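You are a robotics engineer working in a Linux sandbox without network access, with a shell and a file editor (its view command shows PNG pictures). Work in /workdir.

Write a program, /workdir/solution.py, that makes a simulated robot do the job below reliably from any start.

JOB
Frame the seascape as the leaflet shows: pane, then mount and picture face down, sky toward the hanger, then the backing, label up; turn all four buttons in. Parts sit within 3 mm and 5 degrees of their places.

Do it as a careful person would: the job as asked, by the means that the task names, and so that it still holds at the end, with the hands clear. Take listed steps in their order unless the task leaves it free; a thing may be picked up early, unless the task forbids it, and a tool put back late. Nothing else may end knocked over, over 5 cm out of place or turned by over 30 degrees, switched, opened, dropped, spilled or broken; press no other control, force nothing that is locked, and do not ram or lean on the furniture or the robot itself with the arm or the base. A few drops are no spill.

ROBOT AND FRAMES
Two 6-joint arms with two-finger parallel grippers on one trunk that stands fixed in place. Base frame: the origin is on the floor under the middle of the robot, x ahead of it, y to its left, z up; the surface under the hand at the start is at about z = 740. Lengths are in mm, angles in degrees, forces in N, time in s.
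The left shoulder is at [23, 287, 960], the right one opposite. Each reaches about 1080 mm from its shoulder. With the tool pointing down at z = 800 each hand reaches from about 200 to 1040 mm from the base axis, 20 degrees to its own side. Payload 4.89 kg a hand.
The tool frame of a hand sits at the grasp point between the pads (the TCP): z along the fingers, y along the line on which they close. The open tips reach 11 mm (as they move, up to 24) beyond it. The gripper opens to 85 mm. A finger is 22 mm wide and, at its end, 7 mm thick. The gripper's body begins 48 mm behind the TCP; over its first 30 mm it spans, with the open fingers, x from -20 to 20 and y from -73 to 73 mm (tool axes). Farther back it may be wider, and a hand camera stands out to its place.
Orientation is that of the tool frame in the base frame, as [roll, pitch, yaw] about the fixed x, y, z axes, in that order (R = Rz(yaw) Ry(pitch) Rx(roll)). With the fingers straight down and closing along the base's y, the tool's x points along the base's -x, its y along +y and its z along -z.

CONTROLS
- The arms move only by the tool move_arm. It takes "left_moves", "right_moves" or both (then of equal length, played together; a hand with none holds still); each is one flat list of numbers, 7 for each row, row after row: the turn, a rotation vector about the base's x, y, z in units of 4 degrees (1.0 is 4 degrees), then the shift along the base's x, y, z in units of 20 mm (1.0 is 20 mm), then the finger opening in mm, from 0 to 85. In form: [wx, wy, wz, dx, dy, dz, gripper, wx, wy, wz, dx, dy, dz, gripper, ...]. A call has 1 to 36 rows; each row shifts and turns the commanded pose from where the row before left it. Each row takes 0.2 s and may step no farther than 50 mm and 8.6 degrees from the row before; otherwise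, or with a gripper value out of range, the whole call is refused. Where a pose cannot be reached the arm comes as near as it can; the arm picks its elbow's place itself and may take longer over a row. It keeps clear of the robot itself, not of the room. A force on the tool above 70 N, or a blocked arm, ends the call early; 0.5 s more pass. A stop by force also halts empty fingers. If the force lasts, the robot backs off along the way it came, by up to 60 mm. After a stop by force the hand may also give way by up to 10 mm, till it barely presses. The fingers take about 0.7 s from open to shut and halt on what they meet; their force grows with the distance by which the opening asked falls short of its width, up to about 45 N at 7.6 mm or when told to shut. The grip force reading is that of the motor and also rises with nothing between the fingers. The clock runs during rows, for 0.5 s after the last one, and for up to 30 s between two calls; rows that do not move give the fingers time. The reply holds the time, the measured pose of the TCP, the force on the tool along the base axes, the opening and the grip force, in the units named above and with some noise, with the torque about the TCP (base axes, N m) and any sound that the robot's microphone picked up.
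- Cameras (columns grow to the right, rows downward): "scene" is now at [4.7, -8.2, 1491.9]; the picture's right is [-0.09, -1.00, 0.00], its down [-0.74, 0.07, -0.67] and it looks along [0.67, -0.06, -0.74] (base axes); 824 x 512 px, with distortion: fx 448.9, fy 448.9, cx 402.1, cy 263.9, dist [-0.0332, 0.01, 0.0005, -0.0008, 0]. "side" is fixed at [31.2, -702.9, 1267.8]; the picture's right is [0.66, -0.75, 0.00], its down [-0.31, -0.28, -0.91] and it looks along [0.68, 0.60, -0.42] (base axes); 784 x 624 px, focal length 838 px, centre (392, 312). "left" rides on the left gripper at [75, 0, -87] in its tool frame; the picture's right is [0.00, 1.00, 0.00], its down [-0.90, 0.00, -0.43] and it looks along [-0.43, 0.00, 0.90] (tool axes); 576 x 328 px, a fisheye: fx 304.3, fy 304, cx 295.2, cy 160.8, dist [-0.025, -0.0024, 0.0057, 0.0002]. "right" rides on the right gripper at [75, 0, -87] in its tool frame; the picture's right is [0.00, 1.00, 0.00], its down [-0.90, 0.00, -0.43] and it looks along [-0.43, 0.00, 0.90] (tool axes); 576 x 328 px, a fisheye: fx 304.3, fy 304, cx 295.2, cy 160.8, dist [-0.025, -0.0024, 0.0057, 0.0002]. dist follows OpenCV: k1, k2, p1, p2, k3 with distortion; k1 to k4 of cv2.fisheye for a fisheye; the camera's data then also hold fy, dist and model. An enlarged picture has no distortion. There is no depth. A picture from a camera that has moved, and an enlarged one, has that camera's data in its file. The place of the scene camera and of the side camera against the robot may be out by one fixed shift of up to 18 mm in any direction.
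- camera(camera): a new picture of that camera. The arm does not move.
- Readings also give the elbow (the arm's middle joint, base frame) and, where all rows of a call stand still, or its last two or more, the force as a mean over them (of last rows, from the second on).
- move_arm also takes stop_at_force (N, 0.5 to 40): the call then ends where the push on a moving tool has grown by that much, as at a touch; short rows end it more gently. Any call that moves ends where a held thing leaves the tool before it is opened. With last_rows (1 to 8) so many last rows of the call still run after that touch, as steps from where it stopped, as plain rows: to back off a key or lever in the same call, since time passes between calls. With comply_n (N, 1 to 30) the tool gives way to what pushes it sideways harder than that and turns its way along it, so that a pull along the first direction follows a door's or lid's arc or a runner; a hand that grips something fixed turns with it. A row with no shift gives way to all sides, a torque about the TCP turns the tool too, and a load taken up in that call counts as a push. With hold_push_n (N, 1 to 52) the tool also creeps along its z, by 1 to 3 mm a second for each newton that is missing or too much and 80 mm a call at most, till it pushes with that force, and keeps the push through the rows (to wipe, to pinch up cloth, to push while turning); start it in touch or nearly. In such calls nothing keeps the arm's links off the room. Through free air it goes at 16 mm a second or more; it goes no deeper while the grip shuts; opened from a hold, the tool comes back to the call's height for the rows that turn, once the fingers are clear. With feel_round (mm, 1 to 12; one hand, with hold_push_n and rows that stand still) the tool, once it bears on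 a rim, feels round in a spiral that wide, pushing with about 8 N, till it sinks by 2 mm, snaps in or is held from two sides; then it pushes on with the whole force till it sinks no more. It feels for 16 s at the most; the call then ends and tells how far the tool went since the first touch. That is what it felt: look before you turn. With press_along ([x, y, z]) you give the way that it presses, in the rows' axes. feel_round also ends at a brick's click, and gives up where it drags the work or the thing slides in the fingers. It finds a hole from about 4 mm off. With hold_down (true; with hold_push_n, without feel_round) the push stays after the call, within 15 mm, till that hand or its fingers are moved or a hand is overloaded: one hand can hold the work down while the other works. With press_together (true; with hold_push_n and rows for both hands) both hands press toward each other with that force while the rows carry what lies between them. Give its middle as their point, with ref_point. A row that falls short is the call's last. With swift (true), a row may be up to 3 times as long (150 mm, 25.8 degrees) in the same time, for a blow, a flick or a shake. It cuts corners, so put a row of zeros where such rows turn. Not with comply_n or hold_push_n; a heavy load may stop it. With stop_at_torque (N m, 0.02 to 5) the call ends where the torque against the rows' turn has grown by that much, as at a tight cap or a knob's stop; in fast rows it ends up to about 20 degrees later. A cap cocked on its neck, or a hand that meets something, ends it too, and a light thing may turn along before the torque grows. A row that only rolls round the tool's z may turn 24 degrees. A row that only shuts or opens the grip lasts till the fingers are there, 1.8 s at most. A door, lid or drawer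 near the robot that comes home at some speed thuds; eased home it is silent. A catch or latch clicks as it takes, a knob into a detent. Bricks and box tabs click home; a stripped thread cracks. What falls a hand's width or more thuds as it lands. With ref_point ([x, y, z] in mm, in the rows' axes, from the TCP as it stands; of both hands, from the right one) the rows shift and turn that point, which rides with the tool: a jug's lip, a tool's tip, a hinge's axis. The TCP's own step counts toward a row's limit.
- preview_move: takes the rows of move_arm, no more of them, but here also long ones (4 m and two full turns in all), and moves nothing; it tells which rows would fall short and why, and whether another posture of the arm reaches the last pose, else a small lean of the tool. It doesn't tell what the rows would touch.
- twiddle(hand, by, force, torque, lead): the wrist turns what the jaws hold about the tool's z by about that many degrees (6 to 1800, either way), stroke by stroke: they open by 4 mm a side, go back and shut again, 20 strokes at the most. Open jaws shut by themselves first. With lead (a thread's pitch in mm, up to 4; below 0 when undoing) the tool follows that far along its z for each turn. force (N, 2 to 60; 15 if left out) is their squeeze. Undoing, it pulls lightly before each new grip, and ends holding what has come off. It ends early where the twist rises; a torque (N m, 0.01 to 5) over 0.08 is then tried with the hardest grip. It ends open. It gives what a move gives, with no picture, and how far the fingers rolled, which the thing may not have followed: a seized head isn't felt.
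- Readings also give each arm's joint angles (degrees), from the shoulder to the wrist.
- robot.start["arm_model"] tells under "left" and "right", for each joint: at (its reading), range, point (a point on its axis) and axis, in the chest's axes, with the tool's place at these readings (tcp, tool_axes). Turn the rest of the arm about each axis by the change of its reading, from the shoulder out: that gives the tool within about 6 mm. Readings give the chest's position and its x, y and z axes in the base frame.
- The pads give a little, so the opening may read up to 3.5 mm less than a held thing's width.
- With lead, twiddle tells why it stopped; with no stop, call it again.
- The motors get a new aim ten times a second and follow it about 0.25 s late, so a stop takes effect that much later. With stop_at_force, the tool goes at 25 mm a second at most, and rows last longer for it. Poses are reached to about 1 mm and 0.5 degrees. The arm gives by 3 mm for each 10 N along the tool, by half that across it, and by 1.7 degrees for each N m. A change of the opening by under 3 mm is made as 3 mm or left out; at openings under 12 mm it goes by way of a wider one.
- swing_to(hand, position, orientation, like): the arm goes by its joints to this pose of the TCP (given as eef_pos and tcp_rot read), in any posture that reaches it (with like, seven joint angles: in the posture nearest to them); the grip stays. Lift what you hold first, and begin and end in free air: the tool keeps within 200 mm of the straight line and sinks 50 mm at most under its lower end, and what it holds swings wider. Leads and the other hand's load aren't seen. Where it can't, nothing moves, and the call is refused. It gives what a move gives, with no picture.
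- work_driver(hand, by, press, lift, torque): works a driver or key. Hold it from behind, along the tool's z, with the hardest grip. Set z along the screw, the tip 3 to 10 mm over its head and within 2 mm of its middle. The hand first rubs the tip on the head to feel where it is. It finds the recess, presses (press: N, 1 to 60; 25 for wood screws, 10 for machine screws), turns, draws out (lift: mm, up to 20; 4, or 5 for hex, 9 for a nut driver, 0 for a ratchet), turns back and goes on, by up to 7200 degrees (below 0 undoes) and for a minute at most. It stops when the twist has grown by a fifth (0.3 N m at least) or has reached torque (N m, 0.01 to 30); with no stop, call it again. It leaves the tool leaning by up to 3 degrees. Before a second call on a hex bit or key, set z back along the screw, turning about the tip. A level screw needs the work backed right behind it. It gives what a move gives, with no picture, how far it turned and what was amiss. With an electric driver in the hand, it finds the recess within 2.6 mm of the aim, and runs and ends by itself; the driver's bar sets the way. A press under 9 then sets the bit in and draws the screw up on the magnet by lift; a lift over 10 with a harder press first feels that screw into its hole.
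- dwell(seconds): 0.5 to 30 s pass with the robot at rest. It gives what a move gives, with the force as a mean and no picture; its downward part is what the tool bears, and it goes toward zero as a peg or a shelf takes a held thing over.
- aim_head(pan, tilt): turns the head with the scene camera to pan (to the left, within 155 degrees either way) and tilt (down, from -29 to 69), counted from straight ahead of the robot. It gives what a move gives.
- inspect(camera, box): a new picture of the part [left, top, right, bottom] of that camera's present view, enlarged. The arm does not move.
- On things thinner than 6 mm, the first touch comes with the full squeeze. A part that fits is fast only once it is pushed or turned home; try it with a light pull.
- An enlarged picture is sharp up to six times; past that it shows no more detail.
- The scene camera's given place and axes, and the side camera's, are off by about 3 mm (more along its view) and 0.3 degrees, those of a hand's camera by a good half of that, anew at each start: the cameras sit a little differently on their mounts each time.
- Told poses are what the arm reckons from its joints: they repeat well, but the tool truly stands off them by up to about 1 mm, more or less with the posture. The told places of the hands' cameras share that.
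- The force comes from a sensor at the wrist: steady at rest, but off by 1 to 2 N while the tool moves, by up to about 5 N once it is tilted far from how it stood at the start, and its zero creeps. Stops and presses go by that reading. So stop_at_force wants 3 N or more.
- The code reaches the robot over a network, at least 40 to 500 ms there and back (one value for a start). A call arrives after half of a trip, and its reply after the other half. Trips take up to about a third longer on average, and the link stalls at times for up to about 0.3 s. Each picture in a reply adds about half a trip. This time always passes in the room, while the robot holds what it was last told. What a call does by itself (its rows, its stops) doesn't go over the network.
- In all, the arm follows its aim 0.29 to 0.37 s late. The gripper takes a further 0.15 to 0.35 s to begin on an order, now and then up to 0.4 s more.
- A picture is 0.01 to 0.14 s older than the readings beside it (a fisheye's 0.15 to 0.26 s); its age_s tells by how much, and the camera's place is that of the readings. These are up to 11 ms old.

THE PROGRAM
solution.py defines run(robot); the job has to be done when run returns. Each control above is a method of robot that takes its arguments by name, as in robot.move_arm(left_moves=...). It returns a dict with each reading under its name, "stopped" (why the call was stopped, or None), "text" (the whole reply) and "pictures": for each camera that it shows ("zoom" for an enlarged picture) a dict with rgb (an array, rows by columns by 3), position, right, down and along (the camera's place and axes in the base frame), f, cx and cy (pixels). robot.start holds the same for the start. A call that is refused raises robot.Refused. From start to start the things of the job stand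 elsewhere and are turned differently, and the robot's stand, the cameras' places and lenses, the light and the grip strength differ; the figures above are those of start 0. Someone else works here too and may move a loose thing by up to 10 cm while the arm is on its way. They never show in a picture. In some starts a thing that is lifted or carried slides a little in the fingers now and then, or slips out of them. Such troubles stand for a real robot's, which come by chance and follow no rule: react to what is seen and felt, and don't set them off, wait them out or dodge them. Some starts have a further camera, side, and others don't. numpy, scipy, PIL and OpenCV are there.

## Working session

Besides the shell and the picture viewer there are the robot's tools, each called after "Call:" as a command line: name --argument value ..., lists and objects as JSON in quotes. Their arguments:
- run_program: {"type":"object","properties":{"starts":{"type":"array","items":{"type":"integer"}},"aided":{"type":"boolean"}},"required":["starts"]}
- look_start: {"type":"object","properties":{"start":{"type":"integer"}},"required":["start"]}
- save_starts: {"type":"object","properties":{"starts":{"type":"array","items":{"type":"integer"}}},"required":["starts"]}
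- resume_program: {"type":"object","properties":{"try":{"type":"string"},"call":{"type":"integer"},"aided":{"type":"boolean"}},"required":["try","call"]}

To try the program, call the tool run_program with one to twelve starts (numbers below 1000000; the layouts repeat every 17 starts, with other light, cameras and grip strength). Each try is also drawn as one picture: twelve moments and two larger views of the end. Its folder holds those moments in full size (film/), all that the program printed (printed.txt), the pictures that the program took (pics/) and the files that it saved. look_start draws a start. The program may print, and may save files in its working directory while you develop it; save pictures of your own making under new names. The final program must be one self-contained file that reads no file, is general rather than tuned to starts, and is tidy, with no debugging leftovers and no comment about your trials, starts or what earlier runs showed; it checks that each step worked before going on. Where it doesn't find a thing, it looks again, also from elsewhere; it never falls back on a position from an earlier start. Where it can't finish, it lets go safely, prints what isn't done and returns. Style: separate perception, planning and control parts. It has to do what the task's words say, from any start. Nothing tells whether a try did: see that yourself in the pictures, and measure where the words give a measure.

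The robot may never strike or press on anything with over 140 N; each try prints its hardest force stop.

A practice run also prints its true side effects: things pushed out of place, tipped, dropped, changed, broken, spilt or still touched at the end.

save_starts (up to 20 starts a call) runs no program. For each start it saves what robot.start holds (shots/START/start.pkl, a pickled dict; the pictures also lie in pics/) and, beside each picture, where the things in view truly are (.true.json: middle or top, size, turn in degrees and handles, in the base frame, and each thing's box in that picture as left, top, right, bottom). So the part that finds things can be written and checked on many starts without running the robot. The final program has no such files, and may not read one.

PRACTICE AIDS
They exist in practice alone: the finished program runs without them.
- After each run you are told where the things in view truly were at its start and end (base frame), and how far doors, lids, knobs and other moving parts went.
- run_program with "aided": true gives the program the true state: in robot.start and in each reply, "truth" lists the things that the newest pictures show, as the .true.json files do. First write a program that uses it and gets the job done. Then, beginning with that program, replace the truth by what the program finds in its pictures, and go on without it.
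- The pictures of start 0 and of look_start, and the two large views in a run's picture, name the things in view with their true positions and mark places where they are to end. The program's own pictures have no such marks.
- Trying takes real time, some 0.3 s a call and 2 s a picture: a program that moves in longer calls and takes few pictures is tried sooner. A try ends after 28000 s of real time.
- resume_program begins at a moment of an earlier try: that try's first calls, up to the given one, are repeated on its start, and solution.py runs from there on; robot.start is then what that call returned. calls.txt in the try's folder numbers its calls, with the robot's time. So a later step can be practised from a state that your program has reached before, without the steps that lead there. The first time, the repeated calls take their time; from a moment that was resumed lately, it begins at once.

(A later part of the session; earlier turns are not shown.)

```bash
cd /workdir; cat runs/011_start0/trace.txt; python3 - <<'E'
import json
L=[json.loads(l) for l in open('/workdir/runs/011_start0/log.jsonl')]
for e in L[-16:]:
    r=e['r']; print(e['n'],e['call'],e['args'],r.get('right_eef_pos'),r.get('right_tcp_rot'),r.get('right_joint angles'),r.get('stopped'),r.get('text','')[:150].replace('\n',' | ') if e['call']=='move_arm' else '')
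E
```

```text
#15 frame left [-0.9 1.0 0.2]
#22 frame right [0.8 -0.6 0.3]
#24 survey mount 1.00[2 -2 -1] seascape 1.00[1 -1 2] backing 0.94[-2 3 -3] pane 1.00[-1 1 1]
#27 holder pane [0.1 1.3 0.4]
#32 look pane scene face 0.69 [-0.5 -0.5 -0.5] sc 0.75 true [0.6 -0.4 -1.2] gap 2.0
#34 look pane scene face 0.70 [-1.0 -0.0 -0.5] sc 0.77 true [-0.2 -0.7 -1.3] gap 2.0
#36 look pane scene face 0.71 [-0.5 -0.0 -0.5] sc 0.78 true [-0.3 -0.1 -0.7] gap 2.0
#38 look pane scene face 0.66 [-1.0 -0.5 -0.5] sc 0.77 true [0.1 -0.2 -0.8] gap 2.0
#40 look pane scene face 0.55 [-1.5 -1.0 -0.5] sc 0.67 true [-0.9 -0.2 -0.3] gap 2.0
#42 look pane left face 0.52 [-3.0 -0.0 -0.2] sc 0.64 true [0.2 0.2 -0.7] gap 2.0
#44 look pane left face 0.72 [-2.0 1.0 0.0] sc 0.61 true [-0.3 0.4 -0.4] gap 2.0
#46 look pane left face 0.77 [-2.0 1.0 0.0] sc 0.64 true [-0.6 0.5 -0.7] gap 2.0
#48 look pane left face 0.78 [-1.5 -0.5 0.0] sc 0.67 true [-0.5 -0.1 -1.1] gap 2.0
#50 look pane left face 0.77 [-2.0 1.0 -0.2] sc 0.74 true [-0.4 0.8 -0.3] gap 2.0
#52 look pane left face 0.76 [-1.5 -0.0 -0.5] sc 0.71 true [-0.7 -0.2 -0.7] gap 2.0
#53 frame right [1.0 -0.3 0.3]
#55 touch pane True [1.3 0.4]
#67 frame right [1.2 -0.4 0.2]
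#67 laid pane border [0.09 0.11 0.09] mid [0.07 0.10 0.20] ring [0.07 0.11 0.16] true [-0.1 0.1 14.0] tilt 0
#73 seat pane [-0.2 0.0]
#76 survey mount 1.00[2 -2 -1] seascape 1.00[1 -1 2] backing 0.94[-2 3 -3]
#79 holder mount [-0.4 -0.8 -0.2]
#84 look mount scene face 0.51 [1.5 -2.5 0.0] sc 0.89 true [0.6 0.5 0.3] gap 1.2
#86 look mount scene face 0.54 [0.5 -1.0 0.0] sc 0.91 true [-0.0 0.1 0.4] gap 1.2
#88 look mount scene face 0.55 [1.0 -1.5 0.0] sc 0.92 true [0.3 0.8 0.5] gap 1.2
#90 look mount scene face 0.63 [0.5 -1.0 0.0] sc 0.91 true [0.4 0.9 0.1] gap 1.2
#92 look mount scene face 0.68 [0.0 -1.0 0.0] sc 0.89 true [0.5 0.1 -0.5] gap 1.2
#94 look mount scene face 0.64 [0.0 -0.5 0.0] sc 0.90 true [0.4 0.2 -0.5] gap 1.2
#96 look mount right face 0.68 [2.5 0.5 0.0] sc 0.88 true [0.5 -0.4 0.0] gap 1.2
#98 look mount right face 0.84 [2.0 0.5 0.2] sc 0.87 true [0.3 0.0 -0.3] gap 1.2
#99 frame left [-0.6 1.1 0.1]
#101 touch mount True [0.1 0.1]
#113 frame left [-1.4 1.0 0.3]
#113 laid mount border [0.24 0.06 0.14] mid [0.07 0.10 0.19] ring [0.08 0.11 0.11] true [-0.8 -0.8 16.0] tilt 0
#119 seat mount [-0.1 -0.1]
#122 survey seascape 1.00[1 -1 2] backing 1.00[-2 3 1]
#125 holder seascape [1.3 0.2 0.4]
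#130 look seascape scene face 0.44 [-3.0 -0.5 0.0] sc 0.75 true [-2.0 0.6 0.2] gap 2.0
#132 look seascape scene face 0.46 [-3.0 0.0 0.0] sc 0.75 true [-1.7 -0.2 0.0] gap 2.0
#134 look seascape scene face 0.48 [-3.0 0.0 0.0] sc 0.77 true [-2.0 0.5 -0.3] gap 2.0
#136 look seascape scene face 0.45 [-2.5 0.0 0.0] sc 0.76 true [-1.0 0.1 -0.4] gap 2.0
#138 look seascape scene face 0.43 [-3.5 -1.0 0.0] sc 0.75 true [-1.6 0.3 0.0] gap 2.0
#140 look seascape left face 0.48 [-5.5 0.5 0.0] sc 0.69 true [-2.1 0.1 0.7] gap 2.0
#142 look seascape left face 0.54 [-5.0 -0.0 -0.5] sc 0.73 true [-1.8 0.1 -0.2] gap 2.0
#144 look seascape left face 0.59 [-5.0 0.5 0.0] sc 0.75 true [-1.5 0.1 -0.1] gap 2.0
#146 look seascape left face 0.68 [-3.5 0.5 0.0] sc 0.80 true [-1.7 0.1 1.5] gap 2.0
#148 look seascape left face 0.77 [-3.5 1.5 0.0] sc 0.81 true [-2.0 0.0 -0.1] gap 2.0
#149 frame right [0.3 -0.2 0.3]
#151 touch seascape True [-0.4 0.2]
#163 frame right [0.6 -0.3 0.3]
#163 laid seascape border [0.25 0.04 0.62] mid [0.25 0.04 0.63] ring [0.25 0.04 0.63] true [1.1 0.1 17.0] tilt 0
#169 seat seascape [0.1 0.2]
#172 survey backing 1.00[-2 3 1]
#175 holder backing [-0.6 -0.7 0.2]
#180 look backing scene face 0.64 [1.5 -0.5 -0.5] sc 0.84 true [0.9 0.4 -0.0] gap 2.8
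#182 look backing scene face 0.64 [1.5 -1.5 -0.2] sc 0.82 true [0.2 0.6 -0.1] gap 2.8
#184 look backing scene face 0.66 [1.0 -1.0 -0.5] sc 0.84 true [0.0 0.6 0.4] gap 2.8
#186 look backing scene face 0.66 [1.0 -1.0 -0.8] sc 0.80 true [0.2 0.2 -0.7] gap 2.8
#188 look backing scene face 0.67 [1.0 -0.5 -0.5] sc 0.86 true [0.6 -0.1 -0.0] gap 2.8
#190 look backing scene face 0.67 [0.5 -0.5 -0.5] sc 0.86 true [0.3 0.5 0.1] gap 2.8
#192 look backing scene face 0.70 [0.0 -0.5 -0.5] sc 0.86 true [0.8 0.6 0.3] gap 2.8
#194 look backing right face 0.59 [3.0 -1.0 0.0] sc 0.86 true [0.7 0.5 -0.7] gap 2.8
#196 look backing right face 0.80 [2.5 -0.5 0.0] sc 0.85 true [0.6 -0.1 -0.4] gap 2.8
#198 look backing right face 0.84 [2.0 0.0 -0.2] sc 0.88 true [0.9 -0.6 -0.5] gap 2.8
#199 frame left [-1.0 1.2 0.3]
#201 touch backing True [1.1 -0.2]
#213 frame left [-1.1 1.2 0.3]
#213 laid backing border [0.51 -0.25 -0.19] mid [0.22 0.10 0.69] ring [0.51 -0.24 -0.16] true [0.1 -0.1 20.0] tilt 0
#219 seat backing [-0.1 0.0]
#223 frame right [0.6 -0.6 0.4]
#223 buttons [0, 0, 3, 2][0.0, 0.0, 0.0, 0.0]
#234 frame right [1.2 -0.8 0.2]
#234 buttons [88, 0, 3, 2][0.0, 0.0, 0.0, 90.0]
#245 frame right [1.1 -0.8 0.2]
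#245 buttons [88, 87, 2, 2][0.0, 0.0, 90.0, 90.0]
240 move_arm {} [660.3, -116.5, 790.2] [-179.7, 0.4, 82.1] [15.4, 38.8, 0.0, 92.4, 130.8, 90.2, 113.3] None time: 533.8 | left_eef_pos: [380.6, 619.6, 1019.7] | left_tcp_rot: [-179.8, 0.0, 179.7] | left_force: [-0.5, 0.1, 0.3] | left_mean force: [-0.66, 0.28, 0.31] | 
241 move_arm {} [660.2, -116.6, 790.2] [-179.7, 0.4, 82.3] [15.4, 38.8, 0.0, 92.5, 130.9, 90.2, 113.1] None time: 535.7 | left_eef_pos: [381.0, 619.5, 1019.6] | left_tcp_rot: [-179.8, 0.0, 179.7] | left_force: [-0.7, 0.5, 0.3] | left_mean force: [-0.86, 0.5, 0.55] | l
242 move_arm {} [660.3, -116.7, 928.4] [-179.7, 0.3, 81.8] [15.4, 28.6, 0.0, 85.8, 114.0, 90.2, 113.6] None time: 537.6 | left_eef_pos: [381.1, 619.5, 1019.5] | left_tcp_rot: [-179.8, -0.1, 179.7] | left_force: [-0.8, 0.2, 0.6] | left_moment: [-0.01, -0.11, 0.02] | le
243 move_arm {} [660.1, -116.5, 934.6] [-179.7, 0.4, 81.8] [15.4, 28.3, 0.0, 85.3, 113.2, 90.2, 113.6] None time: 538.8 | left_eef_pos: [381.0, 619.5, 1019.6] | left_tcp_rot: [-179.8, -0.1, 179.7] | left_force: [-0.7, 0.3, 0.4] | left_moment: [-0.02, -0.1, 0.02] | lef
244 move_arm {} [570.4, -69.9, 935.1] [-180.0, -0.1, -158.5] [22.0, 21.5, 0.0, 95.6, 116.9, 90.0, 0.4] None time: 543.5 | left_eef_pos: [381.0, 619.5, 1019.6] | left_tcp_rot: [-179.8, -0.1, 179.7] | left_force: [-0.7, 0.7, 0.7] | left_moment: [-0.09, -0.12, 0.01] | le
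245 inspect {'camera': 'right', 'box': [144, 0, 477, 289]} None None None None 
246 move_arm {} [584.9, 28.1, 814.9] [179.7, 0.0, 173.0] [29.2, 38.4, 0.0, 88.8, 127.3, 89.7, 36.2] None time: 546.4 | left_eef_pos: [380.9, 619.4, 1019.6] | left_tcp_rot: [-179.8, 0.0, 179.7] | left_force: [-1.3, 0.6, 0.8] | left_moment: [-0.08, -0.18, 0.0] | left
247 move_arm {'stop_at_force': 5.0} [585.3, 28.0, 790.1] [179.7, 0.0, 173.0] [29.2, 40.4, 0.0, 89.5, 130.2, 89.7, 36.2] None time: 548.2 | left_eef_pos: [381.0, 619.5, 1019.6] | left_tcp_rot: [-179.8, 0.0, 179.7] | left_force: [-1.1, 0.6, 0.2] | left_moment: [-0.09, -0.15, 0.0] | left
248 move_arm {} [585.3, 28.0, 790.2] [179.7, 0.0, 172.8] [29.2, 40.4, 0.0, 89.5, 130.2, 89.8, 36.4] None time: 550.0 | left_eef_pos: [381.0, 619.5, 1019.6] | left_tcp_rot: [-179.8, 0.0, 179.7] | left_force: [-0.8, 0.3, 0.5] | left_mean force: [-0.93, 0.6, 0.49] | l
249 move_arm {'hold_push_n': 15.0} [585.2, 28.0, 790.2] [179.7, 0.1, 172.8] [29.2, 40.5, 0.0, 89.5, 130.2, 89.8, 36.4] None time: 551.5 | left_eef_pos: [380.6, 619.5, 1019.8] | left_tcp_rot: [-179.8, 0.0, 179.7] | left_force: [-0.9, 0.7, 0.6] | left_mean force: [-0.89, 0.57, 0.47] | 
250 move_arm {'hold_push_n': 15.0} [566.0, 13.3, 790.2] [179.4, -0.1, 82.6] [29.1, 37.9, 0.0, 94.5, 132.9, 90.3, 126.5] None time: 557.0 | left_eef_pos: [380.7, 619.5, 1019.7] | left_tcp_rot: [-179.8, 0.0, 179.7] | left_force: [-1.1, 0.6, 0.5] | left_moment: [-0.08, -0.15, 0.0] | left
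251 move_arm {} [566.0, 13.3, 790.2] [179.6, -0.1, 82.4] [29.0, 37.9, 0.0, 94.4, 132.6, 90.1, 126.6] None time: 558.1 | left_eef_pos: [380.7, 619.5, 1019.7] | left_tcp_rot: [-179.8, 0.0, 179.7] | left_force: [-0.9, 0.7, 0.4] | left_mean force: [-0.93, 0.6, 0.45] | l
252 move_arm {} [566.0, 13.2, 790.1] [179.7, -0.1, 82.5] [29.0, 37.9, 0.0, 94.4, 132.6, 90.1, 126.5] None time: 560.0 | left_eef_pos: [381.0, 619.5, 1019.6] | left_tcp_rot: [-179.8, 0.0, 179.7] | left_force: [-0.7, 0.5, 0.6] | left_mean force: [-1.0, 0.46, 0.57] | l
253 move_arm {} [565.0, 11.9, 928.4] [179.7, -0.1, 82.0] [28.9, 27.3, 0.0, 88.0, 115.7, 90.1, 127.0] None time: 561.9 | left_eef_pos: [381.0, 619.5, 1019.6] | left_tcp_rot: [-179.8, -0.1, 179.7] | left_force: [-1.0, 0.8, 0.7] | left_moment: [-0.11, -0.14, 0.01] | le
254 move_arm {} [564.6, 12.2, 934.4] [179.7, -0.1, 82.0] [29.0, 27.0, 0.0, 87.5, 114.9, 90.1, 127.0] None time: 563.0 | left_eef_pos: [381.0, 619.5, 1019.6] | left_tcp_rot: [-179.8, -0.1, 179.7] | left_force: [-0.9, 0.9, 0.6] | left_moment: [-0.13, -0.12, 0.02] | le
255 move_arm {} [380.6, -620.3, 1021.0] [179.8, 0.2, -179.9] [-52.9, -17.1, 0.0, 122.4, 105.3, 89.7, -53.0] None time: 568.1 | left_eef_pos: [381.1, 619.4, 1019.6] | left_tcp_rot: [-179.8, 0.0, 179.7] | left_force: [-0.9, 0.6, -0.1] | left_moment: [-0.09, -0.12, 0.02] | le
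```

View /workdir/runs/011_start0/film.png

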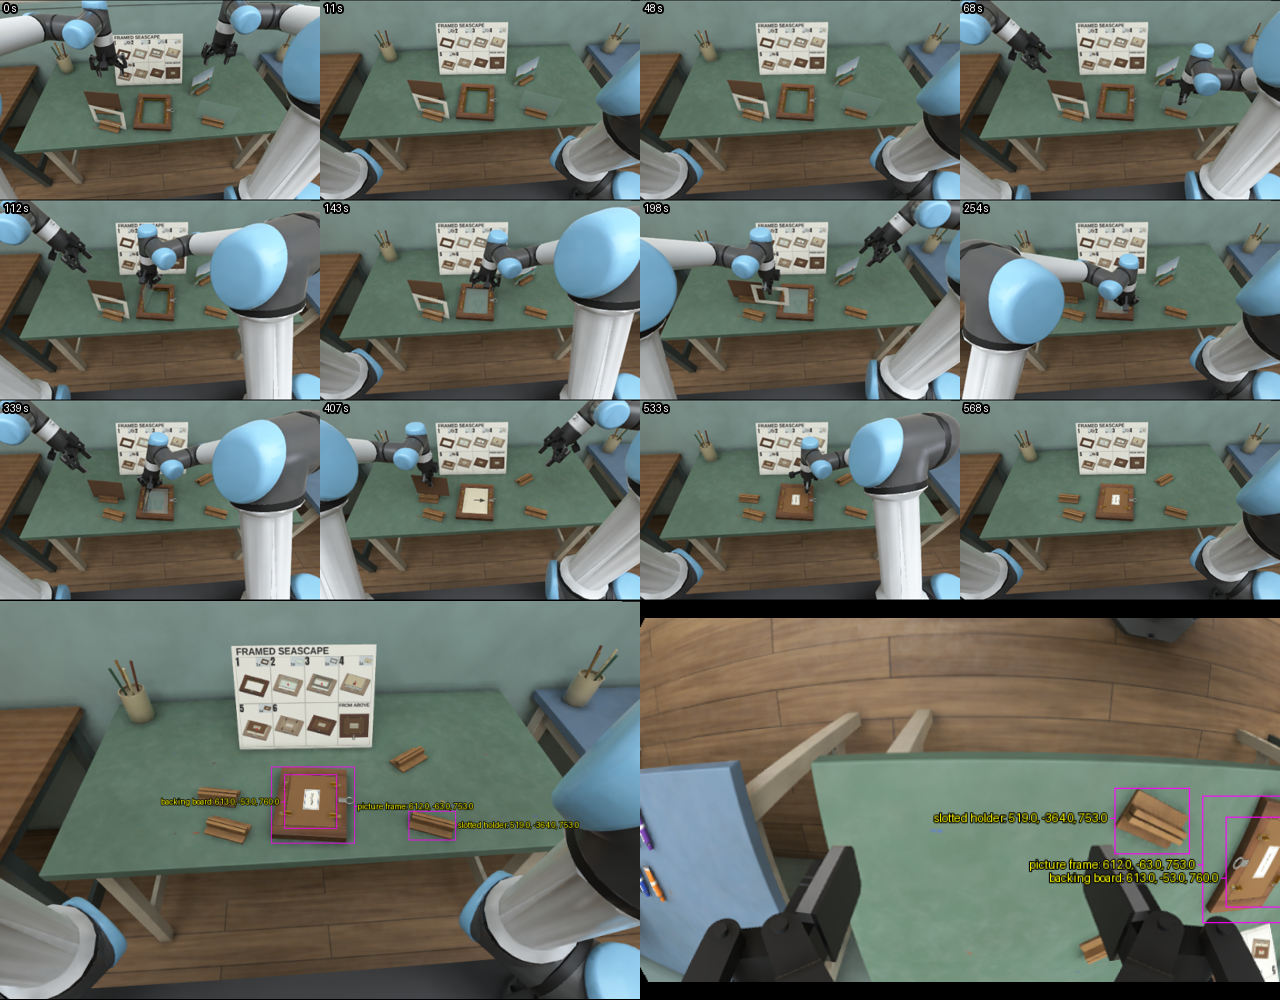

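```bash
cd /workdir && cat build.sh && wc -l src/*.py && cat src/a_geom.py src/b_view.py src/c1_boxes.py
```

```text
#!/bin/bash
# usage: build.sh dev|final
cd /workdir/src
P="a_geom.py b_view.py c1_boxes.py c2_find.py c3_held.py d_reach.py e_plan.py f_hand.py g_held.py h_job.py"
if [ "$1" = dev ]; then cat $P spy.py trace.py > ../solution.py; else cat $P | grep -v '^ *TRACE(' > ../solution.py; fi
cd ..; python3 -c "import ast;ast.parse(open('solution.py').read())" && wc -l solution.py
  118 src/a_geom.py
   76 src/b_view.py
  121 src/c1_boxes.py
   90 src/c2_find.py
   81 src/c3_held.py
   32 src/collect.py
   76 src/d_reach.py
  150 src/e_plan.py
  135 src/f_hand.py
  111 src/g_held.py
  300 src/h_job.py
   37 src/spy.py
   25 src/trace.py
 1352 total
"""Frames the seascape: pane, mount, picture and backing go in, then the buttons are turned.

Each sheet is taken from its holder by the top edge, carried low over the table, stood in the
rabbet against the wall opposite the hanger and lowered on one finger, like a ladder.

Poses are 4 x 4 matrices; lengths are in mm and angles in degrees. The axes of the things:
  frame   origin under its middle on the table, y toward the hanger, z up
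  holder  origin under its middle on the table, x along the slot, y the way its sheet faces
  sheet   origin at the middle of its foot, y out of the face that ends down, z to the top edge
"""
import functools
import itertools
from dataclasses import dataclass

import cv2
import numpy as np
from scipy import ndimage, optimize
from scipy.spatial.transform import Rotation

# ======================================================================================
# Dimensions and geometry
# ======================================================================================

TABLE = 740.0
FRAME_BOX = np.array([121.0, 96.0, 22.0])   # half length, half width, height
RABBET = np.array([91.0, 66.0])             # half length and half width of the opening
LIP = 13.0                                  # height of the ledge that bears the pane
PIVOTS = [(55.0, 76.0), (-55.0, 76.0), (-55.0, -76.0), (55.0, -76.0)]
FIN_RADIUS, FIN_TOP, PLATE_TOP = 18.0, 36.0, 24.0
HOLDER_BOX = np.array([55.0, 30.0, 8.0])    # the holder's base; the sheet stands on it
HOLDER_TOP = 26.0
HALF, HEIGHT = 90.0, 130.0                  # half length and height of a sheet
THICKNESS = {"pane": 2.0, "mount": 1.5, "seascape": 1.5, "backing": 3.0}   # in laying order

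DOWN = np.diag([-1.0, 1.0, -1.0, 1.0])      # fingers down, closing along y


def at(x=0.0, y=0.0, z=0.0):
    pose = np.eye(4)
    pose[:3, 3] = x, y, z
    return pose


def turn(x=0.0, y=0.0, z=0.0):
    """The turn by a rotation vector."""
    pose = np.eye(4)
    pose[:3, :3] = Rotation.from_rotvec([x, y, z], degrees=True).as_matrix()
    return pose


def on_table(x, y, yaw):
    return at(x, y, TABLE) @ turn(z=yaw)


def yaw_of(pose):
    return np.degrees(np.arctan2(pose[1, 0], pose[0, 0]))


def planar(pose):
    return np.array([pose[0, 3], pose[1, 3], yaw_of(pose)])


def inverse(pose):
    return np.linalg.inv(pose)


def apply(pose, points):
    return np.asarray(points, float) @ pose[:3, :3].T + pose[:3, 3]


def wrap(angle):
    return (angle + 180.0) % 360.0 - 180.0


def unit(vector):
    return vector / np.linalg.norm(vector, axis=-1, keepdims=True)


def distance(a, b):
    return np.linalg.norm(a[:3, 3] - b[:3, 3])


def lattice(xs, ys, zs):
    """All points with these coordinates, as a list."""
    return np.stack(np.meshgrid(xs, ys, zs, indexing="ij"), -1).reshape(-1, 3).astype(float)


def box_corners(box):
    return lattice([-box[0], box[0]], [-box[1], box[1]], [0.0, box[2]])


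SHEET_CORNERS = lattice([-HALF, HALF], [0.0], [0.0, HEIGHT])


CELL = 4.0                                  # cell size of the plan of the table
PLAN_X, PLAN_Y = np.arange(250.0, 1150.0, CELL), np.arange(-700.0, 700.0, CELL)


def plan_points(height):
    """The plan's cells as points at this height over the table."""
    return lattice(PLAN_X, PLAN_Y, [TABLE + height]).reshape(len(PLAN_X), len(PLAN_Y), 3)


def within(points, half_x, half_y):
    return (np.abs(points[..., 0]) < half_x) & (np.abs(points[..., 1]) < half_y)


def floor_of(kind):
    """Height over the table of what this sheet is to lie on."""
    order = list(THICKNESS)
    return LIP + sum(THICKNESS[k] for k in order[:order.index(kind)])


def tip_reach(gap):
    """How far the fingertips stand beyond the TCP at this opening."""
    return np.interp(gap, [0, 20, 40, 60, 85], [24.2, 24.5, 22.8, 19.1, 11.3])


# ======================================================================================
# Perception
# ======================================================================================

class View:
    """A picture with its camera; `correction` is the known error of the camera's told pose."""

    def __init__(self, picture, correction=np.eye(4)):
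        self.picture = picture
        self.rgb = np.asarray(picture["rgb"], np.float32)
        self.told = at(*picture["position"])
        self.told[:3, :3] = np.column_stack([picture[k] for k in ("right", "down", "along")])
        self.pose = self.told @ correction
        self.f = picture["f"]
        self.size = np.array(self.rgb.shape[1::-1], float)

    @property
    def eye(self):
        return self.pose[:3, 3]

    def project(self, points, pose=None):
        """Pixels of these points, for the camera where it is or at another pose."""
        local = apply(inverse(self.pose if pose is None else pose), points)
        depth = np.where(local[..., 2] > 1.0, local[..., 2], np.nan)
        x, y = local[..., 0] / depth, local[..., 1] / depth
        k, r2 = self.picture.get("dist"), x * x + y * y
        if self.picture.get("model") == "fisheye":
            r = np.sqrt(r2) + 1e-12
            a = np.arctan(r)
            scale = a * (1 + k[0] * a**2 + k[1] * a**4 + k[2] * a**6 + k[3] * a**8) / r
            x, y = x * scale, y * scale
        elif k is not None:
            scale = 1 + k[0] * r2 + k[1] * r2**2 + k[4] * r2**3
            x, y = (x * scale + 2 * k[2] * x * y + k[3] * (r2 + 2 * x * x),
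                    y * scale + k[2] * (r2 + 2 * y * y) + 2 * k[3] * x * y)
        return np.stack([self.picture["cx"] + self.f * x,
                         self.picture["cy"] + self.picture.get("fy", self.f) * y], -1)

    def colours(self, points):
        """The colours seen at these points; NaN outside the picture."""
        pixels = self.project(points)
        inside = np.all((pixels > 1.0) & (pixels < self.size - 1.0), -1)
        u, v = np.moveaxis(np.where(inside[..., None], pixels - 0.5, 0.0), -1, 0)
        rgb = np.stack([ndimage.map_coordinates(self.rgb[..., c], [v, u], order=1)
                        for c in range(3)], -1)
        rgb[~inside] = np.nan
        return rgb

    def table_colour(self):
        rgb = self.colours(plan_points(0.0)[::3, ::3])
        green = (rgb[..., 1] > 1.12 * rgb[..., 0]) & (rgb[..., 1] > rgb[..., 2])
        return np.median(rgb[green], 0) if green.any() else self.rgb.mean((0, 1))

    def tints(self, points):
        """How much redder, bluer and lighter than the table these points look (logarithms)."""
        red, green, blue = np.moveaxis(np.log((self.colours(points) + 1.0) / self.table_colour), -1, 0)
        return red - green, blue - green, green


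def is_wood(red, blue, light):
    return (red - blue > 0.4) & (red > 0.3)


def is_white(red, blue, light):
    return (np.abs(red - 0.24) < 0.12) & (np.abs(blue - 0.09) < 0.1) & (light > -0.1)


def is_sky(red, blue, light):
    return (blue > 0.13) & (blue > red) & (light > 0.0)


def is_table(red, blue, light):
    return (np.abs(red) < 0.12) & (np.abs(blue) < 0.12)


def warmth(rgb):
    """Above zero on wood, below it on the green table, whatever the light."""
    return (rgb[..., 0] - rgb[..., 1]) / (rgb.sum(-1) + 30.0)


def peak(values):
    """Index of each row's highest value, to a fraction, and that value."""
    rows, best = np.arange(len(values)), values[:, 1:-1].argmax(1) + 1
    before, top, after = (values[rows, best + k] for k in (-1, 0, 1))
    bend = np.maximum(2 * top - before - after, 1e-9)
    return best + np.clip((after - before) / (2 * bend), -1.0, 1.0), top


class Outline:
    """Where a view shows the outline of a wooden box that stands near the given pose."""

    ROUNDING = 1.5

    def __init__(self, view, box, pose, search):
        self.view = view
        eye = apply(inverse(pose), view.eye)
        points, tangents, normals, sides = self._silhouette(box, eye)
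        across = np.linspace(-search - 2.0, search + 2.0, 81)
        samples = (points[:, None, None] + across[:, None, None] * normals[:, None, None]
                   + np.linspace(-2.0, 2.0, 5)[:, None] * tangents[:, None, None])
        profiles = warmth(view.colours(apply(pose, samples)).mean(2))
        blur = max(0.5, search / 10.0, np.linalg.norm(eye) / view.f) / (across[1] - across[0])
        falls = -ndimage.gaussian_filter1d(profiles, blur, order=1, mode="nearest") * blur * 2.5
        index, contrast = peak(np.nan_to_num(falls))
        offsets = np.interp(index, np.arange(len(across)), across)
        found = (contrast > 0.04) & (np.abs(offsets) < search + 1.0)
        self.wanted = np.bincount(sides, minlength=4)
        self.points, self.sides = points[found], sides[found]
        edge = (points + offsets[:, None] * normals)[found]
        self.pixels = view.project(apply(pose, edge))
        step = view.project(apply(pose, edge + normals[found])) - self.pixels
        along = unit(view.project(apply(pose, edge + tangents[found])) - self.pixels)
        across_edge = along[:, ::-1] * [1.0, -1.0]
        self.gauge = across_edge / np.sum(across_edge * step, -1, keepdims=True)

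    def _silhouette(self, box, eye):
        """Points on the box's silhouette, the directions along and across it, and their sides."""
        parts = []
        for side, (axis, sign) in enumerate(itertools.product((0, 1), (1.0, -1.0))):
            outward, tangent = sign * np.eye(3)[axis], np.eye(3)[1 - axis]
            offset = box[axis] - self.ROUNDING
            flank = (eye @ outward - offset) / eye[2] * box[2]   # how wide the side face looks
            level = self.ROUNDING if flank > 0.0 else box[2] - self.ROUNDING
            spots = np.linspace(5.0 - box[1 - axis], box[1 - axis] - 5.0, 24)
            spots = spots[(np.abs(spots) > 13.0) & (not 0.7 < flank < 3.5)]
            core = offset * outward + spots[:, None] * tangent + [0.0, 0.0, level]
            normal = unit(np.cross(tangent, core - eye))
            normal *= np.sign(normal @ outward)[:, None]
            parts.append((core + self.ROUNDING * normal, np.tile(tangent, (len(core), 1)), normal,
                          np.full(len(core), side)))
        return [np.concatenate(part) for part in zip(*parts)]

    def misses(self, pose, correction=None):
        """By how many mm the box at this pose misses each point that was found."""
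        camera = None if correction is None else self.view.told @ correction
        return np.sum((self.view.project(apply(pose, self.points), camera) - self.pixels)
                      * self.gauge, -1)

    def support(self, pose, correction=None):
        """For each side, the part of it that is seen where this pose puts it."""
        close = np.abs(self.misses(pose, correction)) < 1.0
        return np.bincount(self.sides[close], minlength=4) / np.maximum(self.wanted, 1)


def robust_fit(misses, start, scale, prior=0.0):
    """The values that make most misses small; `prior` weighs each value's distance from zero."""
    def residuals(q):
        miss = np.nan_to_num(misses(q))
        return np.concatenate([np.sign(miss) * scale * np.sqrt(np.log1p((miss / scale) ** 2)), prior * q])

    return optimize.least_squares(residuals, start).x


def fit_box(view, box, guess, searches=(12.0, 8.0, 4.0, 2.0)):
    """The pose on the table of a wooden box near the guess, or None if its outline is not seen."""
    place = planar(guess)
    for search in searches:
        outline = Outline(view, box, on_table(*place), search)
        if len(outline.points) < 10:
            return None
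        place = robust_fit(lambda q: outline.misses(on_table(*q)), place, search / 4.0)
    support = outline.support(on_table(*place))
    seen = support.reshape(2, 2).max(1).min() > 0.25 and support.sum() > 1.0
    return on_table(*place) if seen else None


def calibrate(views, guess):
    """A hand camera's mounting error and the frame's pose, from views at several headings."""
    def unpack(q):
        return at(*q[:3]) @ turn(*q[3:6]), on_table(*q[6:])

    def misses(q):
        return np.concatenate([o.misses(*unpack(q)[::-1]) for o in outlines])

    prior = np.array([0.3, 0.3, 0.3, 4.0, 4.0, 4.0, 0.0, 0.0, 0.0])
    state = np.concatenate([np.zeros(6), planar(guess)])
    for search in (12.0, 5.0, 2.0, 2.0):
        correction, frame = unpack(state)
        outlines = [Outline(View(v.picture, correction), FRAME_BOX, frame, search) for v in views]
        state = robust_fit(misses, state, search / 4.0, prior)
    correction, frame = unpack(state)
    if min(o.support(frame, correction).mean() for o in outlines) < 0.35:
        return None
    return correction, frame


def register(view, frame, guess):
    """The correction that makes a fixed camera see the frame where it is; `guess` is where it did."""
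    shift = guess[:3, 3] - frame[:3, 3]
    correction = inverse(view.told) @ at(*-shift) @ view.pose
    for search in (8.0, 4.0, 2.0):
        outline = Outline(View(view.picture, correction), FRAME_BOX, frame, search)
        correction = at(*robust_fit(lambda q: outline.misses(frame, at(*q)), correction[:3, 3], search / 4.0))
    return correction if outline.support(frame, correction).mean() > 0.4 else None
```

```bash
cd /workdir && cat src/c2_find.py src/c3_held.py src/d_reach.py
```

```text
def span(half, step=12.0):
    return np.linspace(-half, half, 1 + round(2 * half / step))


def sheet_patch(xs, heights):
    """Points on a sheet that stands in its holder, in the holder's axes."""
    return lattice(xs, [0.0], HOLDER_BOX[2] + np.array(heights))


def rim_of(half_x, half_y, z):
    return np.vstack([lattice(span(half_x, 24.0), [-half_y, half_y], [z]),
                      lattice([-half_x, half_x], span(half_y, 24.0), [z])])


def not_(test):
    return lambda *tints: ~test(*tints)


# How things look: patches of points, each with the test its colours pass and its weight.
FRAME_LOOK = [(np.vstack([rim_of(115.0, 91.0, 22.0), rim_of(97.0, 71.0, 22.0)]), is_wood, 2.0),
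              (rim_of(141.0, 116.0, 11.0), not_(is_wood), 1.0)]
HOLDER_LOOK = [(np.vstack([lattice(span(49.0), [14.0, 25.0], [8.0]), lattice(span(49.0), [6.0], [24.0])]),
                is_wood, 1.0),
               (lattice(span(54.0), [38.0], [0.0]), is_table, 0.4),
               (lattice([-66.0], [16.0, 23.0, 30.0], [4.0]), not_(is_wood), 0.3),
               (lattice([66.0], [16.0, 23.0, 30.0], [4.0]), not_(is_wood), 0.3)]
BESIDE_FACE = np.vstack([sheet_patch([-100.0, 100.0], [85.0, 105.0, 122.0]), sheet_patch(span(80.0, 20.0), [139.0])])
SHEET_LOOKS = {
    "mount": [(np.vstack([sheet_patch([-80.0, 80.0], [25.0, 45.0, 65.0, 85.0, 105.0]), sheet_patch(span(80.0, 20.0), [122.0])]), is_white, 3.0),
              (sheet_patch(span(50.0, 20.0), [45.0, 85.0]), not_(is_white), 1.0),
              (BESIDE_FACE, not_(is_white), 1.0)],
    "seascape": [(sheet_patch(span(84.0), [105.0, 122.0]), is_sky, 3.0), (BESIDE_FACE, not_(is_sky), 2.0)],
    "backing": [(sheet_patch(span(84.0, 20.0), [45.0, 85.0, 122.0]), is_wood, 3.0), (BESIDE_FACE, not_(is_wood), 2.0)],
    "pane": [(sheet_patch(span(84.0), [38.0, 55.0]), is_table, 1.0)],
}


def match_scores(view, look, yaws):
    """For each yaw and each cell of the plan: how well a thing there would have this look, 0 to 1."""
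    tints = {z: view.tints(plan_points(z)) for z in np.unique(np.vstack([p[0] for p in look])[:, 2])}
    pad, (rows, columns) = 50, (len(PLAN_X), len(PLAN_Y))
    total = np.zeros((len(yaws), rows, columns), np.float32)
    for points, test, weight in look:
        passed = {z: np.pad(test(*tints[z]), pad).astype(np.uint8) for z in np.unique(points[:, 2])}
        for score, yaw in zip(total, yaws):
            cells = pad + np.round(apply(turn(z=yaw), points)[:, :2] / CELL).astype(int)
            count = sum(passed[z][i:i + rows, j:j + columns] for (i, j), z in zip(cells, points[:, 2]))
            score += weight * np.log(0.15 + 0.85 * count / np.float32(len(points)))
    return np.exp(total / sum(weight for _, _, weight in look))


def best_place(scores, yaws):
    """The pose with the best score, in the middle of its equals, and that score."""
    even = ndimage.uniform_filter(scores, 3, mode="wrap")
    k, i, j = np.unravel_index((scores + even).argmax(), scores.shape)
    return on_table(PLAN_X[i], PLAN_Y[j], yaws[k]), scores[k, i, j]


def find_frame(view):
    """The frame's pose, searched for over the whole table, or None."""
    yaws = np.arange(0.0, 180.0, 3.0)
    guess, score = best_place(match_scores(view, FRAME_LOOK, yaws), yaws)
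    frame = fit_box(view, FRAME_BOX, guess, (16.0, 10.0, 6.0, 3.0)) if score > 0.6 else None
    return None if frame is None else toward_hanger(view, frame)


def toward_hanger(view, frame):
    """The frame's pose with y toward the rail that bears the metal hanger; None if neither does."""
    plate = lattice([-4.0, 0.0, 4.0], np.arange(78.0, 95.0, 2.0), [FRAME_BOX[2] + 1.0])
    poses = [frame, frame @ turn(z=180.0)]
    wood = [is_wood(*view.tints(apply(pose, plate))).mean() for pose in poses]
    return poses[np.argmin(wood)] if abs(wood[0] - wood[1]) > 0.4 else None


def find_sheets(view, kinds, frame, empty):
    """For those of these sheets whose fronts are seen: the holder's pose and how sure that is."""
    cells, yaws, found = plan_points(0.0), np.arange(0.0, 360.0, 4.0), {}
    facing = np.array([unit(view.eye - cells) @ turn(z=yaw)[:3, 1] > 0.1 for yaw in yaws])
    free = ~within(apply(inverse(frame), cells), *(FRAME_BOX[:2] + 35.0))
    for kind in [k for k in SHEET_LOOKS if k in kinds]:
        scores = match_scores(view, HOLDER_LOOK + SHEET_LOOKS[kind], yaws) * facing * free
        if kind == "pane":   # it shows so little that an empty holder would pass for it
            for holder in [*empty, *(pose for pose, _ in found.values())]:
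                scores *= ~within(apply(inverse(holder), cells), 80.0, 50.0)
        holder, score = best_place(scores, yaws)
        if score > 0.72:
            found[kind] = holder, score
    return found


def face_on(eye, sheet):
    """How squarely a sheet's face is seen from this place: 0 edge on, 1 head on."""
    return abs(unit(apply(inverse(sheet @ at(z=HEIGHT / 2)), eye))[1])


def slid(x, z, angle):
    """The move of a sheet in its own plane: a shift of its middle and a turn about that."""
    return at(x, 0.0, z + HEIGHT / 2) @ turn(y=angle) @ at(z=-HEIGHT / 2)


def fit_sheet(view, sheet, thickness):
    """How a sheet has slid from this pose (x, z, angle), and how well its edges show there."""
    step, pivot = 0.5, sheet @ at(z=HEIGHT / 2)
    xs, zs = np.arange(-135.0, 135.1, step), np.arange(-150.0, 100.1, step)
    rgb = view.colours(apply(pivot, lattice(xs, [0.0], zs))).reshape(len(xs), len(zs), 3)
    image = np.log(rgb + 10.0).astype(np.float32)
    ray = np.abs(apply(inverse(pivot), view.eye))
    half_x, half_z = np.round((np.array([HALF, HEIGHT / 2]) + ray[[0, 2]] / ray[1] * thickness / 2) / step).astype(int)
    i0, j0 = np.searchsorted(xs, 0.0), np.searchsorted(zs, 0.0)
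    di, dj = np.arange(-60, 61)[:, None], np.arange(-140, 31)
    i, j = i0 + di, j0 + dj

    def edge_sums(turned, axis):
        """Running sums of the evidence for edges that run along this axis."""
        size = (1, 21) if axis == 0 else (21, 1)
        slope = ndimage.gaussian_filter1d(cv2.blur(np.nan_to_num(turned, nan=4.5), size), 1.2, 1 - axis, order=1)
        strength = np.linalg.norm(slope, axis=-1)
        return np.cumsum(strength / (strength + 0.02), axis)

    def best_at(angle):
        matrix = cv2.getRotationMatrix2D((float(j0), float(i0)), angle, 1.0)
        turned = cv2.warpAffine(image, matrix, image.shape[1::-1], borderMode=cv2.BORDER_REPLICATE)
        level, upright = edge_sums(turned, 0), edge_sums(turned, 1)
        score = (sum(level[i + half_x, j + s] - level[i - half_x, j + s] for s in (-half_z, half_z)) / half_x
                 + sum(upright[i + s, j + half_z] - upright[i + s, j - half_z] for s in (-half_x, half_x)) / half_z) / 8
        score -= 0.0005 * np.abs(di) + 0.002 * abs(angle)
        a, b = np.unravel_index(score.argmax(), score.shape)
        return score[a, b], angle, di[a, 0] * step, dj[b] * step

    coarse = max(best_at(angle) for angle in np.arange(-20.0, 20.1, 1.0))
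    score, angle, x, z = max(best_at(coarse[1] + more) for more in (-0.5, -0.25, 0.0, 0.25, 0.5))
    x, _, z = apply(turn(y=angle), [x, 0.0, z])
    return np.array([x, z, angle]), score


def is_brass(red, blue, light):
    return (blue < -0.45) & (red > 0.15)


def button_pose(frame, pivot, angle):
    """The pose of a button that is turned in by this angle: at its pivot, x along its arm."""
    outward, sense = np.sign(pivot[0]), np.sign(pivot[0] * pivot[1])
    return frame @ at(*pivot) @ turn(z=90.0 * (1.0 + outward) + sense * angle)


def button_angle(view, frame, pivot):
    """How far a button is turned in, or None if it is not seen."""
    arm = np.vstack([lattice(np.arange(10.0, 27.0, 1.0), [-4.0, 4.0], [PLATE_TOP]),
                     lattice(np.arange(10.0, 27.0, 1.0), [-0.7, 0.7], [FIN_TOP])])
    angles = np.arange(-20.0, 111.0, 1.0)
    brass = np.array([is_brass(*view.tints(apply(button_pose(frame, pivot, a), arm))).mean() for a in angles])
    return angles[brass > brass.max() - 0.1].mean() if brass.max() > 0.5 else None


def shadow(view, points):
    """The cells of the plan that a body with these corners covers or hides."""
    ground = view.eye + (points - view.eye) * (view.eye[2] - TABLE) / (view.eye[2] - points[:, 2:])
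    cells = np.round((ground[:, 1::-1] - [PLAN_Y[0], PLAN_X[0]]) / CELL).astype(np.int32)
    mask = np.zeros((len(PLAN_X), len(PLAN_Y)), np.uint8)
    return cv2.fillConvexPoly(mask, cv2.convexHull(cells), 1) > 0


def find_obstacles(view, frame, holders, standing):
    """The cells of the plan that are neither bare table nor explained by the job's things."""
    bodies = [apply(frame, box_corners(FRAME_BOX)), apply(frame, box_corners([14.0, 118.0, PLATE_TOP]))]
    bodies += [apply(holder, box_corners([*HOLDER_BOX[:2], HOLDER_TOP])) for holder in holders]
    bodies += [apply(holder @ at(z=HOLDER_BOX[2]), SHEET_CORNERS) for holder in standing]
    explained = ndimage.binary_dilation(np.any([shadow(view, b) for b in bodies], 0), iterations=4)
    return ndimage.binary_opening(~is_table(*view.tints(plan_points(0.0))) & ~explained, np.ones((4, 4)))


# ======================================================================================
# Planning
# ======================================================================================

class Reach:
    """How far an arm has to stretch, and how its wrist stands, for a tool pointing downward."""

    def __init__(self, model, chest):
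        points = np.array(model["point"]) + chest
        axis = np.array(model["axis"][1])
        tcp, along = np.array(model["tcp"]) + chest, np.array(model["tool_axes"][2])
        self.base = np.array([*points[0, :2], points[1, 2]])
        self.tool_length = (tcp - points[5]) @ along
        wrist = tcp - self.tool_length * along
        self.offset = (wrist - self.base) @ axis
        chain = np.array([points[1], points[3], points[4], wrist])
        links = np.diff(chain - np.outer(chain @ axis, axis), axis=0)
        upper, fore, self.wrist_link = np.linalg.norm(links, axis=1)
        self.length = upper + fore

    def _plane(self, poses):
        """The wrist's centre from the arm's base, and the azimuth of the arm's plane (radians)."""
        wrist = poses[..., :3, 3] - self.tool_length * poses[..., :3, 2] - self.base
        span = np.maximum(np.hypot(wrist[..., 0], wrist[..., 1]), abs(self.offset))
        return wrist, np.arctan2(wrist[..., 1], wrist[..., 0]) - np.arcsin(self.offset / span)

    def spare(self, poses):
        """By how much the arm could stretch farther at these poses."""
        poses = np.asarray(poses)
        wrist, azimuth = self._plane(poses)
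        axis = np.stack([-np.sin(azimuth), np.cos(azimuth), np.zeros_like(azimuth)], -1)
        link = self.wrist_link * unit(np.cross(poses[..., :3, 2], axis))
        return self.length - np.linalg.norm(wrist - self.offset * axis - link, axis=-1)

    def azimuth(self, pose):
        return np.degrees(self._plane(pose)[1])

    def twist(self, pose):
        """The turn of the last joint from its middle."""
        return wrap(yaw_of(pose @ DOWN) - self.azimuth(pose))

    def drawn_in(self, pose, spare=15.0):
        """The pose, moved level toward the arm's base as far as it takes to reach it."""
        step = at(*(5.0 * unit(self.base[:2] - pose[:2, 3])))
        for _ in range(100):
            if self.spare(pose) >= spare:
                break
            pose = step @ pose
        return pose

    def leaned(self, sheet, grip):
        """The tool's pose for holding a sheet there, leaning it about its foot if it is far off."""
        toward = -np.sign(apply(inverse(sheet), self.base)[1])
        poses = [sheet @ turn(x=toward * lean) @ grip for lean in range(13)]
        return next((pose for pose in poses if self.spare(pose) > 8.0), poses[-1])

    def easier_way_round(self, *poses):
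        """Of the two ways to set the fingers, the one that twists the wrist less at these poses."""
        def most_twist(flip):
            twists = np.unwrap([self.twist(pose @ flip) for pose in poses], period=360.0)
            return np.abs(twists).max()

        return min((turn(z=0.0), turn(z=180.0)), key=most_twist)

    def sweep(self, start, goal):
        """Poses from start to goal, turning the way round that the last joint allows."""
        ends = []
        for pose in (start, goal):
            heading = self.azimuth(pose) + self.twist(pose)
            tilt = pose[:3, :3] @ (turn(z=heading) @ DOWN)[:3, :3].T
            ends.append([*pose[:3, 3], *Rotation.from_matrix(tilt).as_rotvec(degrees=True), heading])
        count = 2 + int(abs(ends[1][6] - ends[0][6]) // 24)
        return [at(*q[:3]) @ turn(*q[3:6]) @ turn(z=q[6]) @ DOWN
                for q in np.linspace(*ends, count)[1:]]
```

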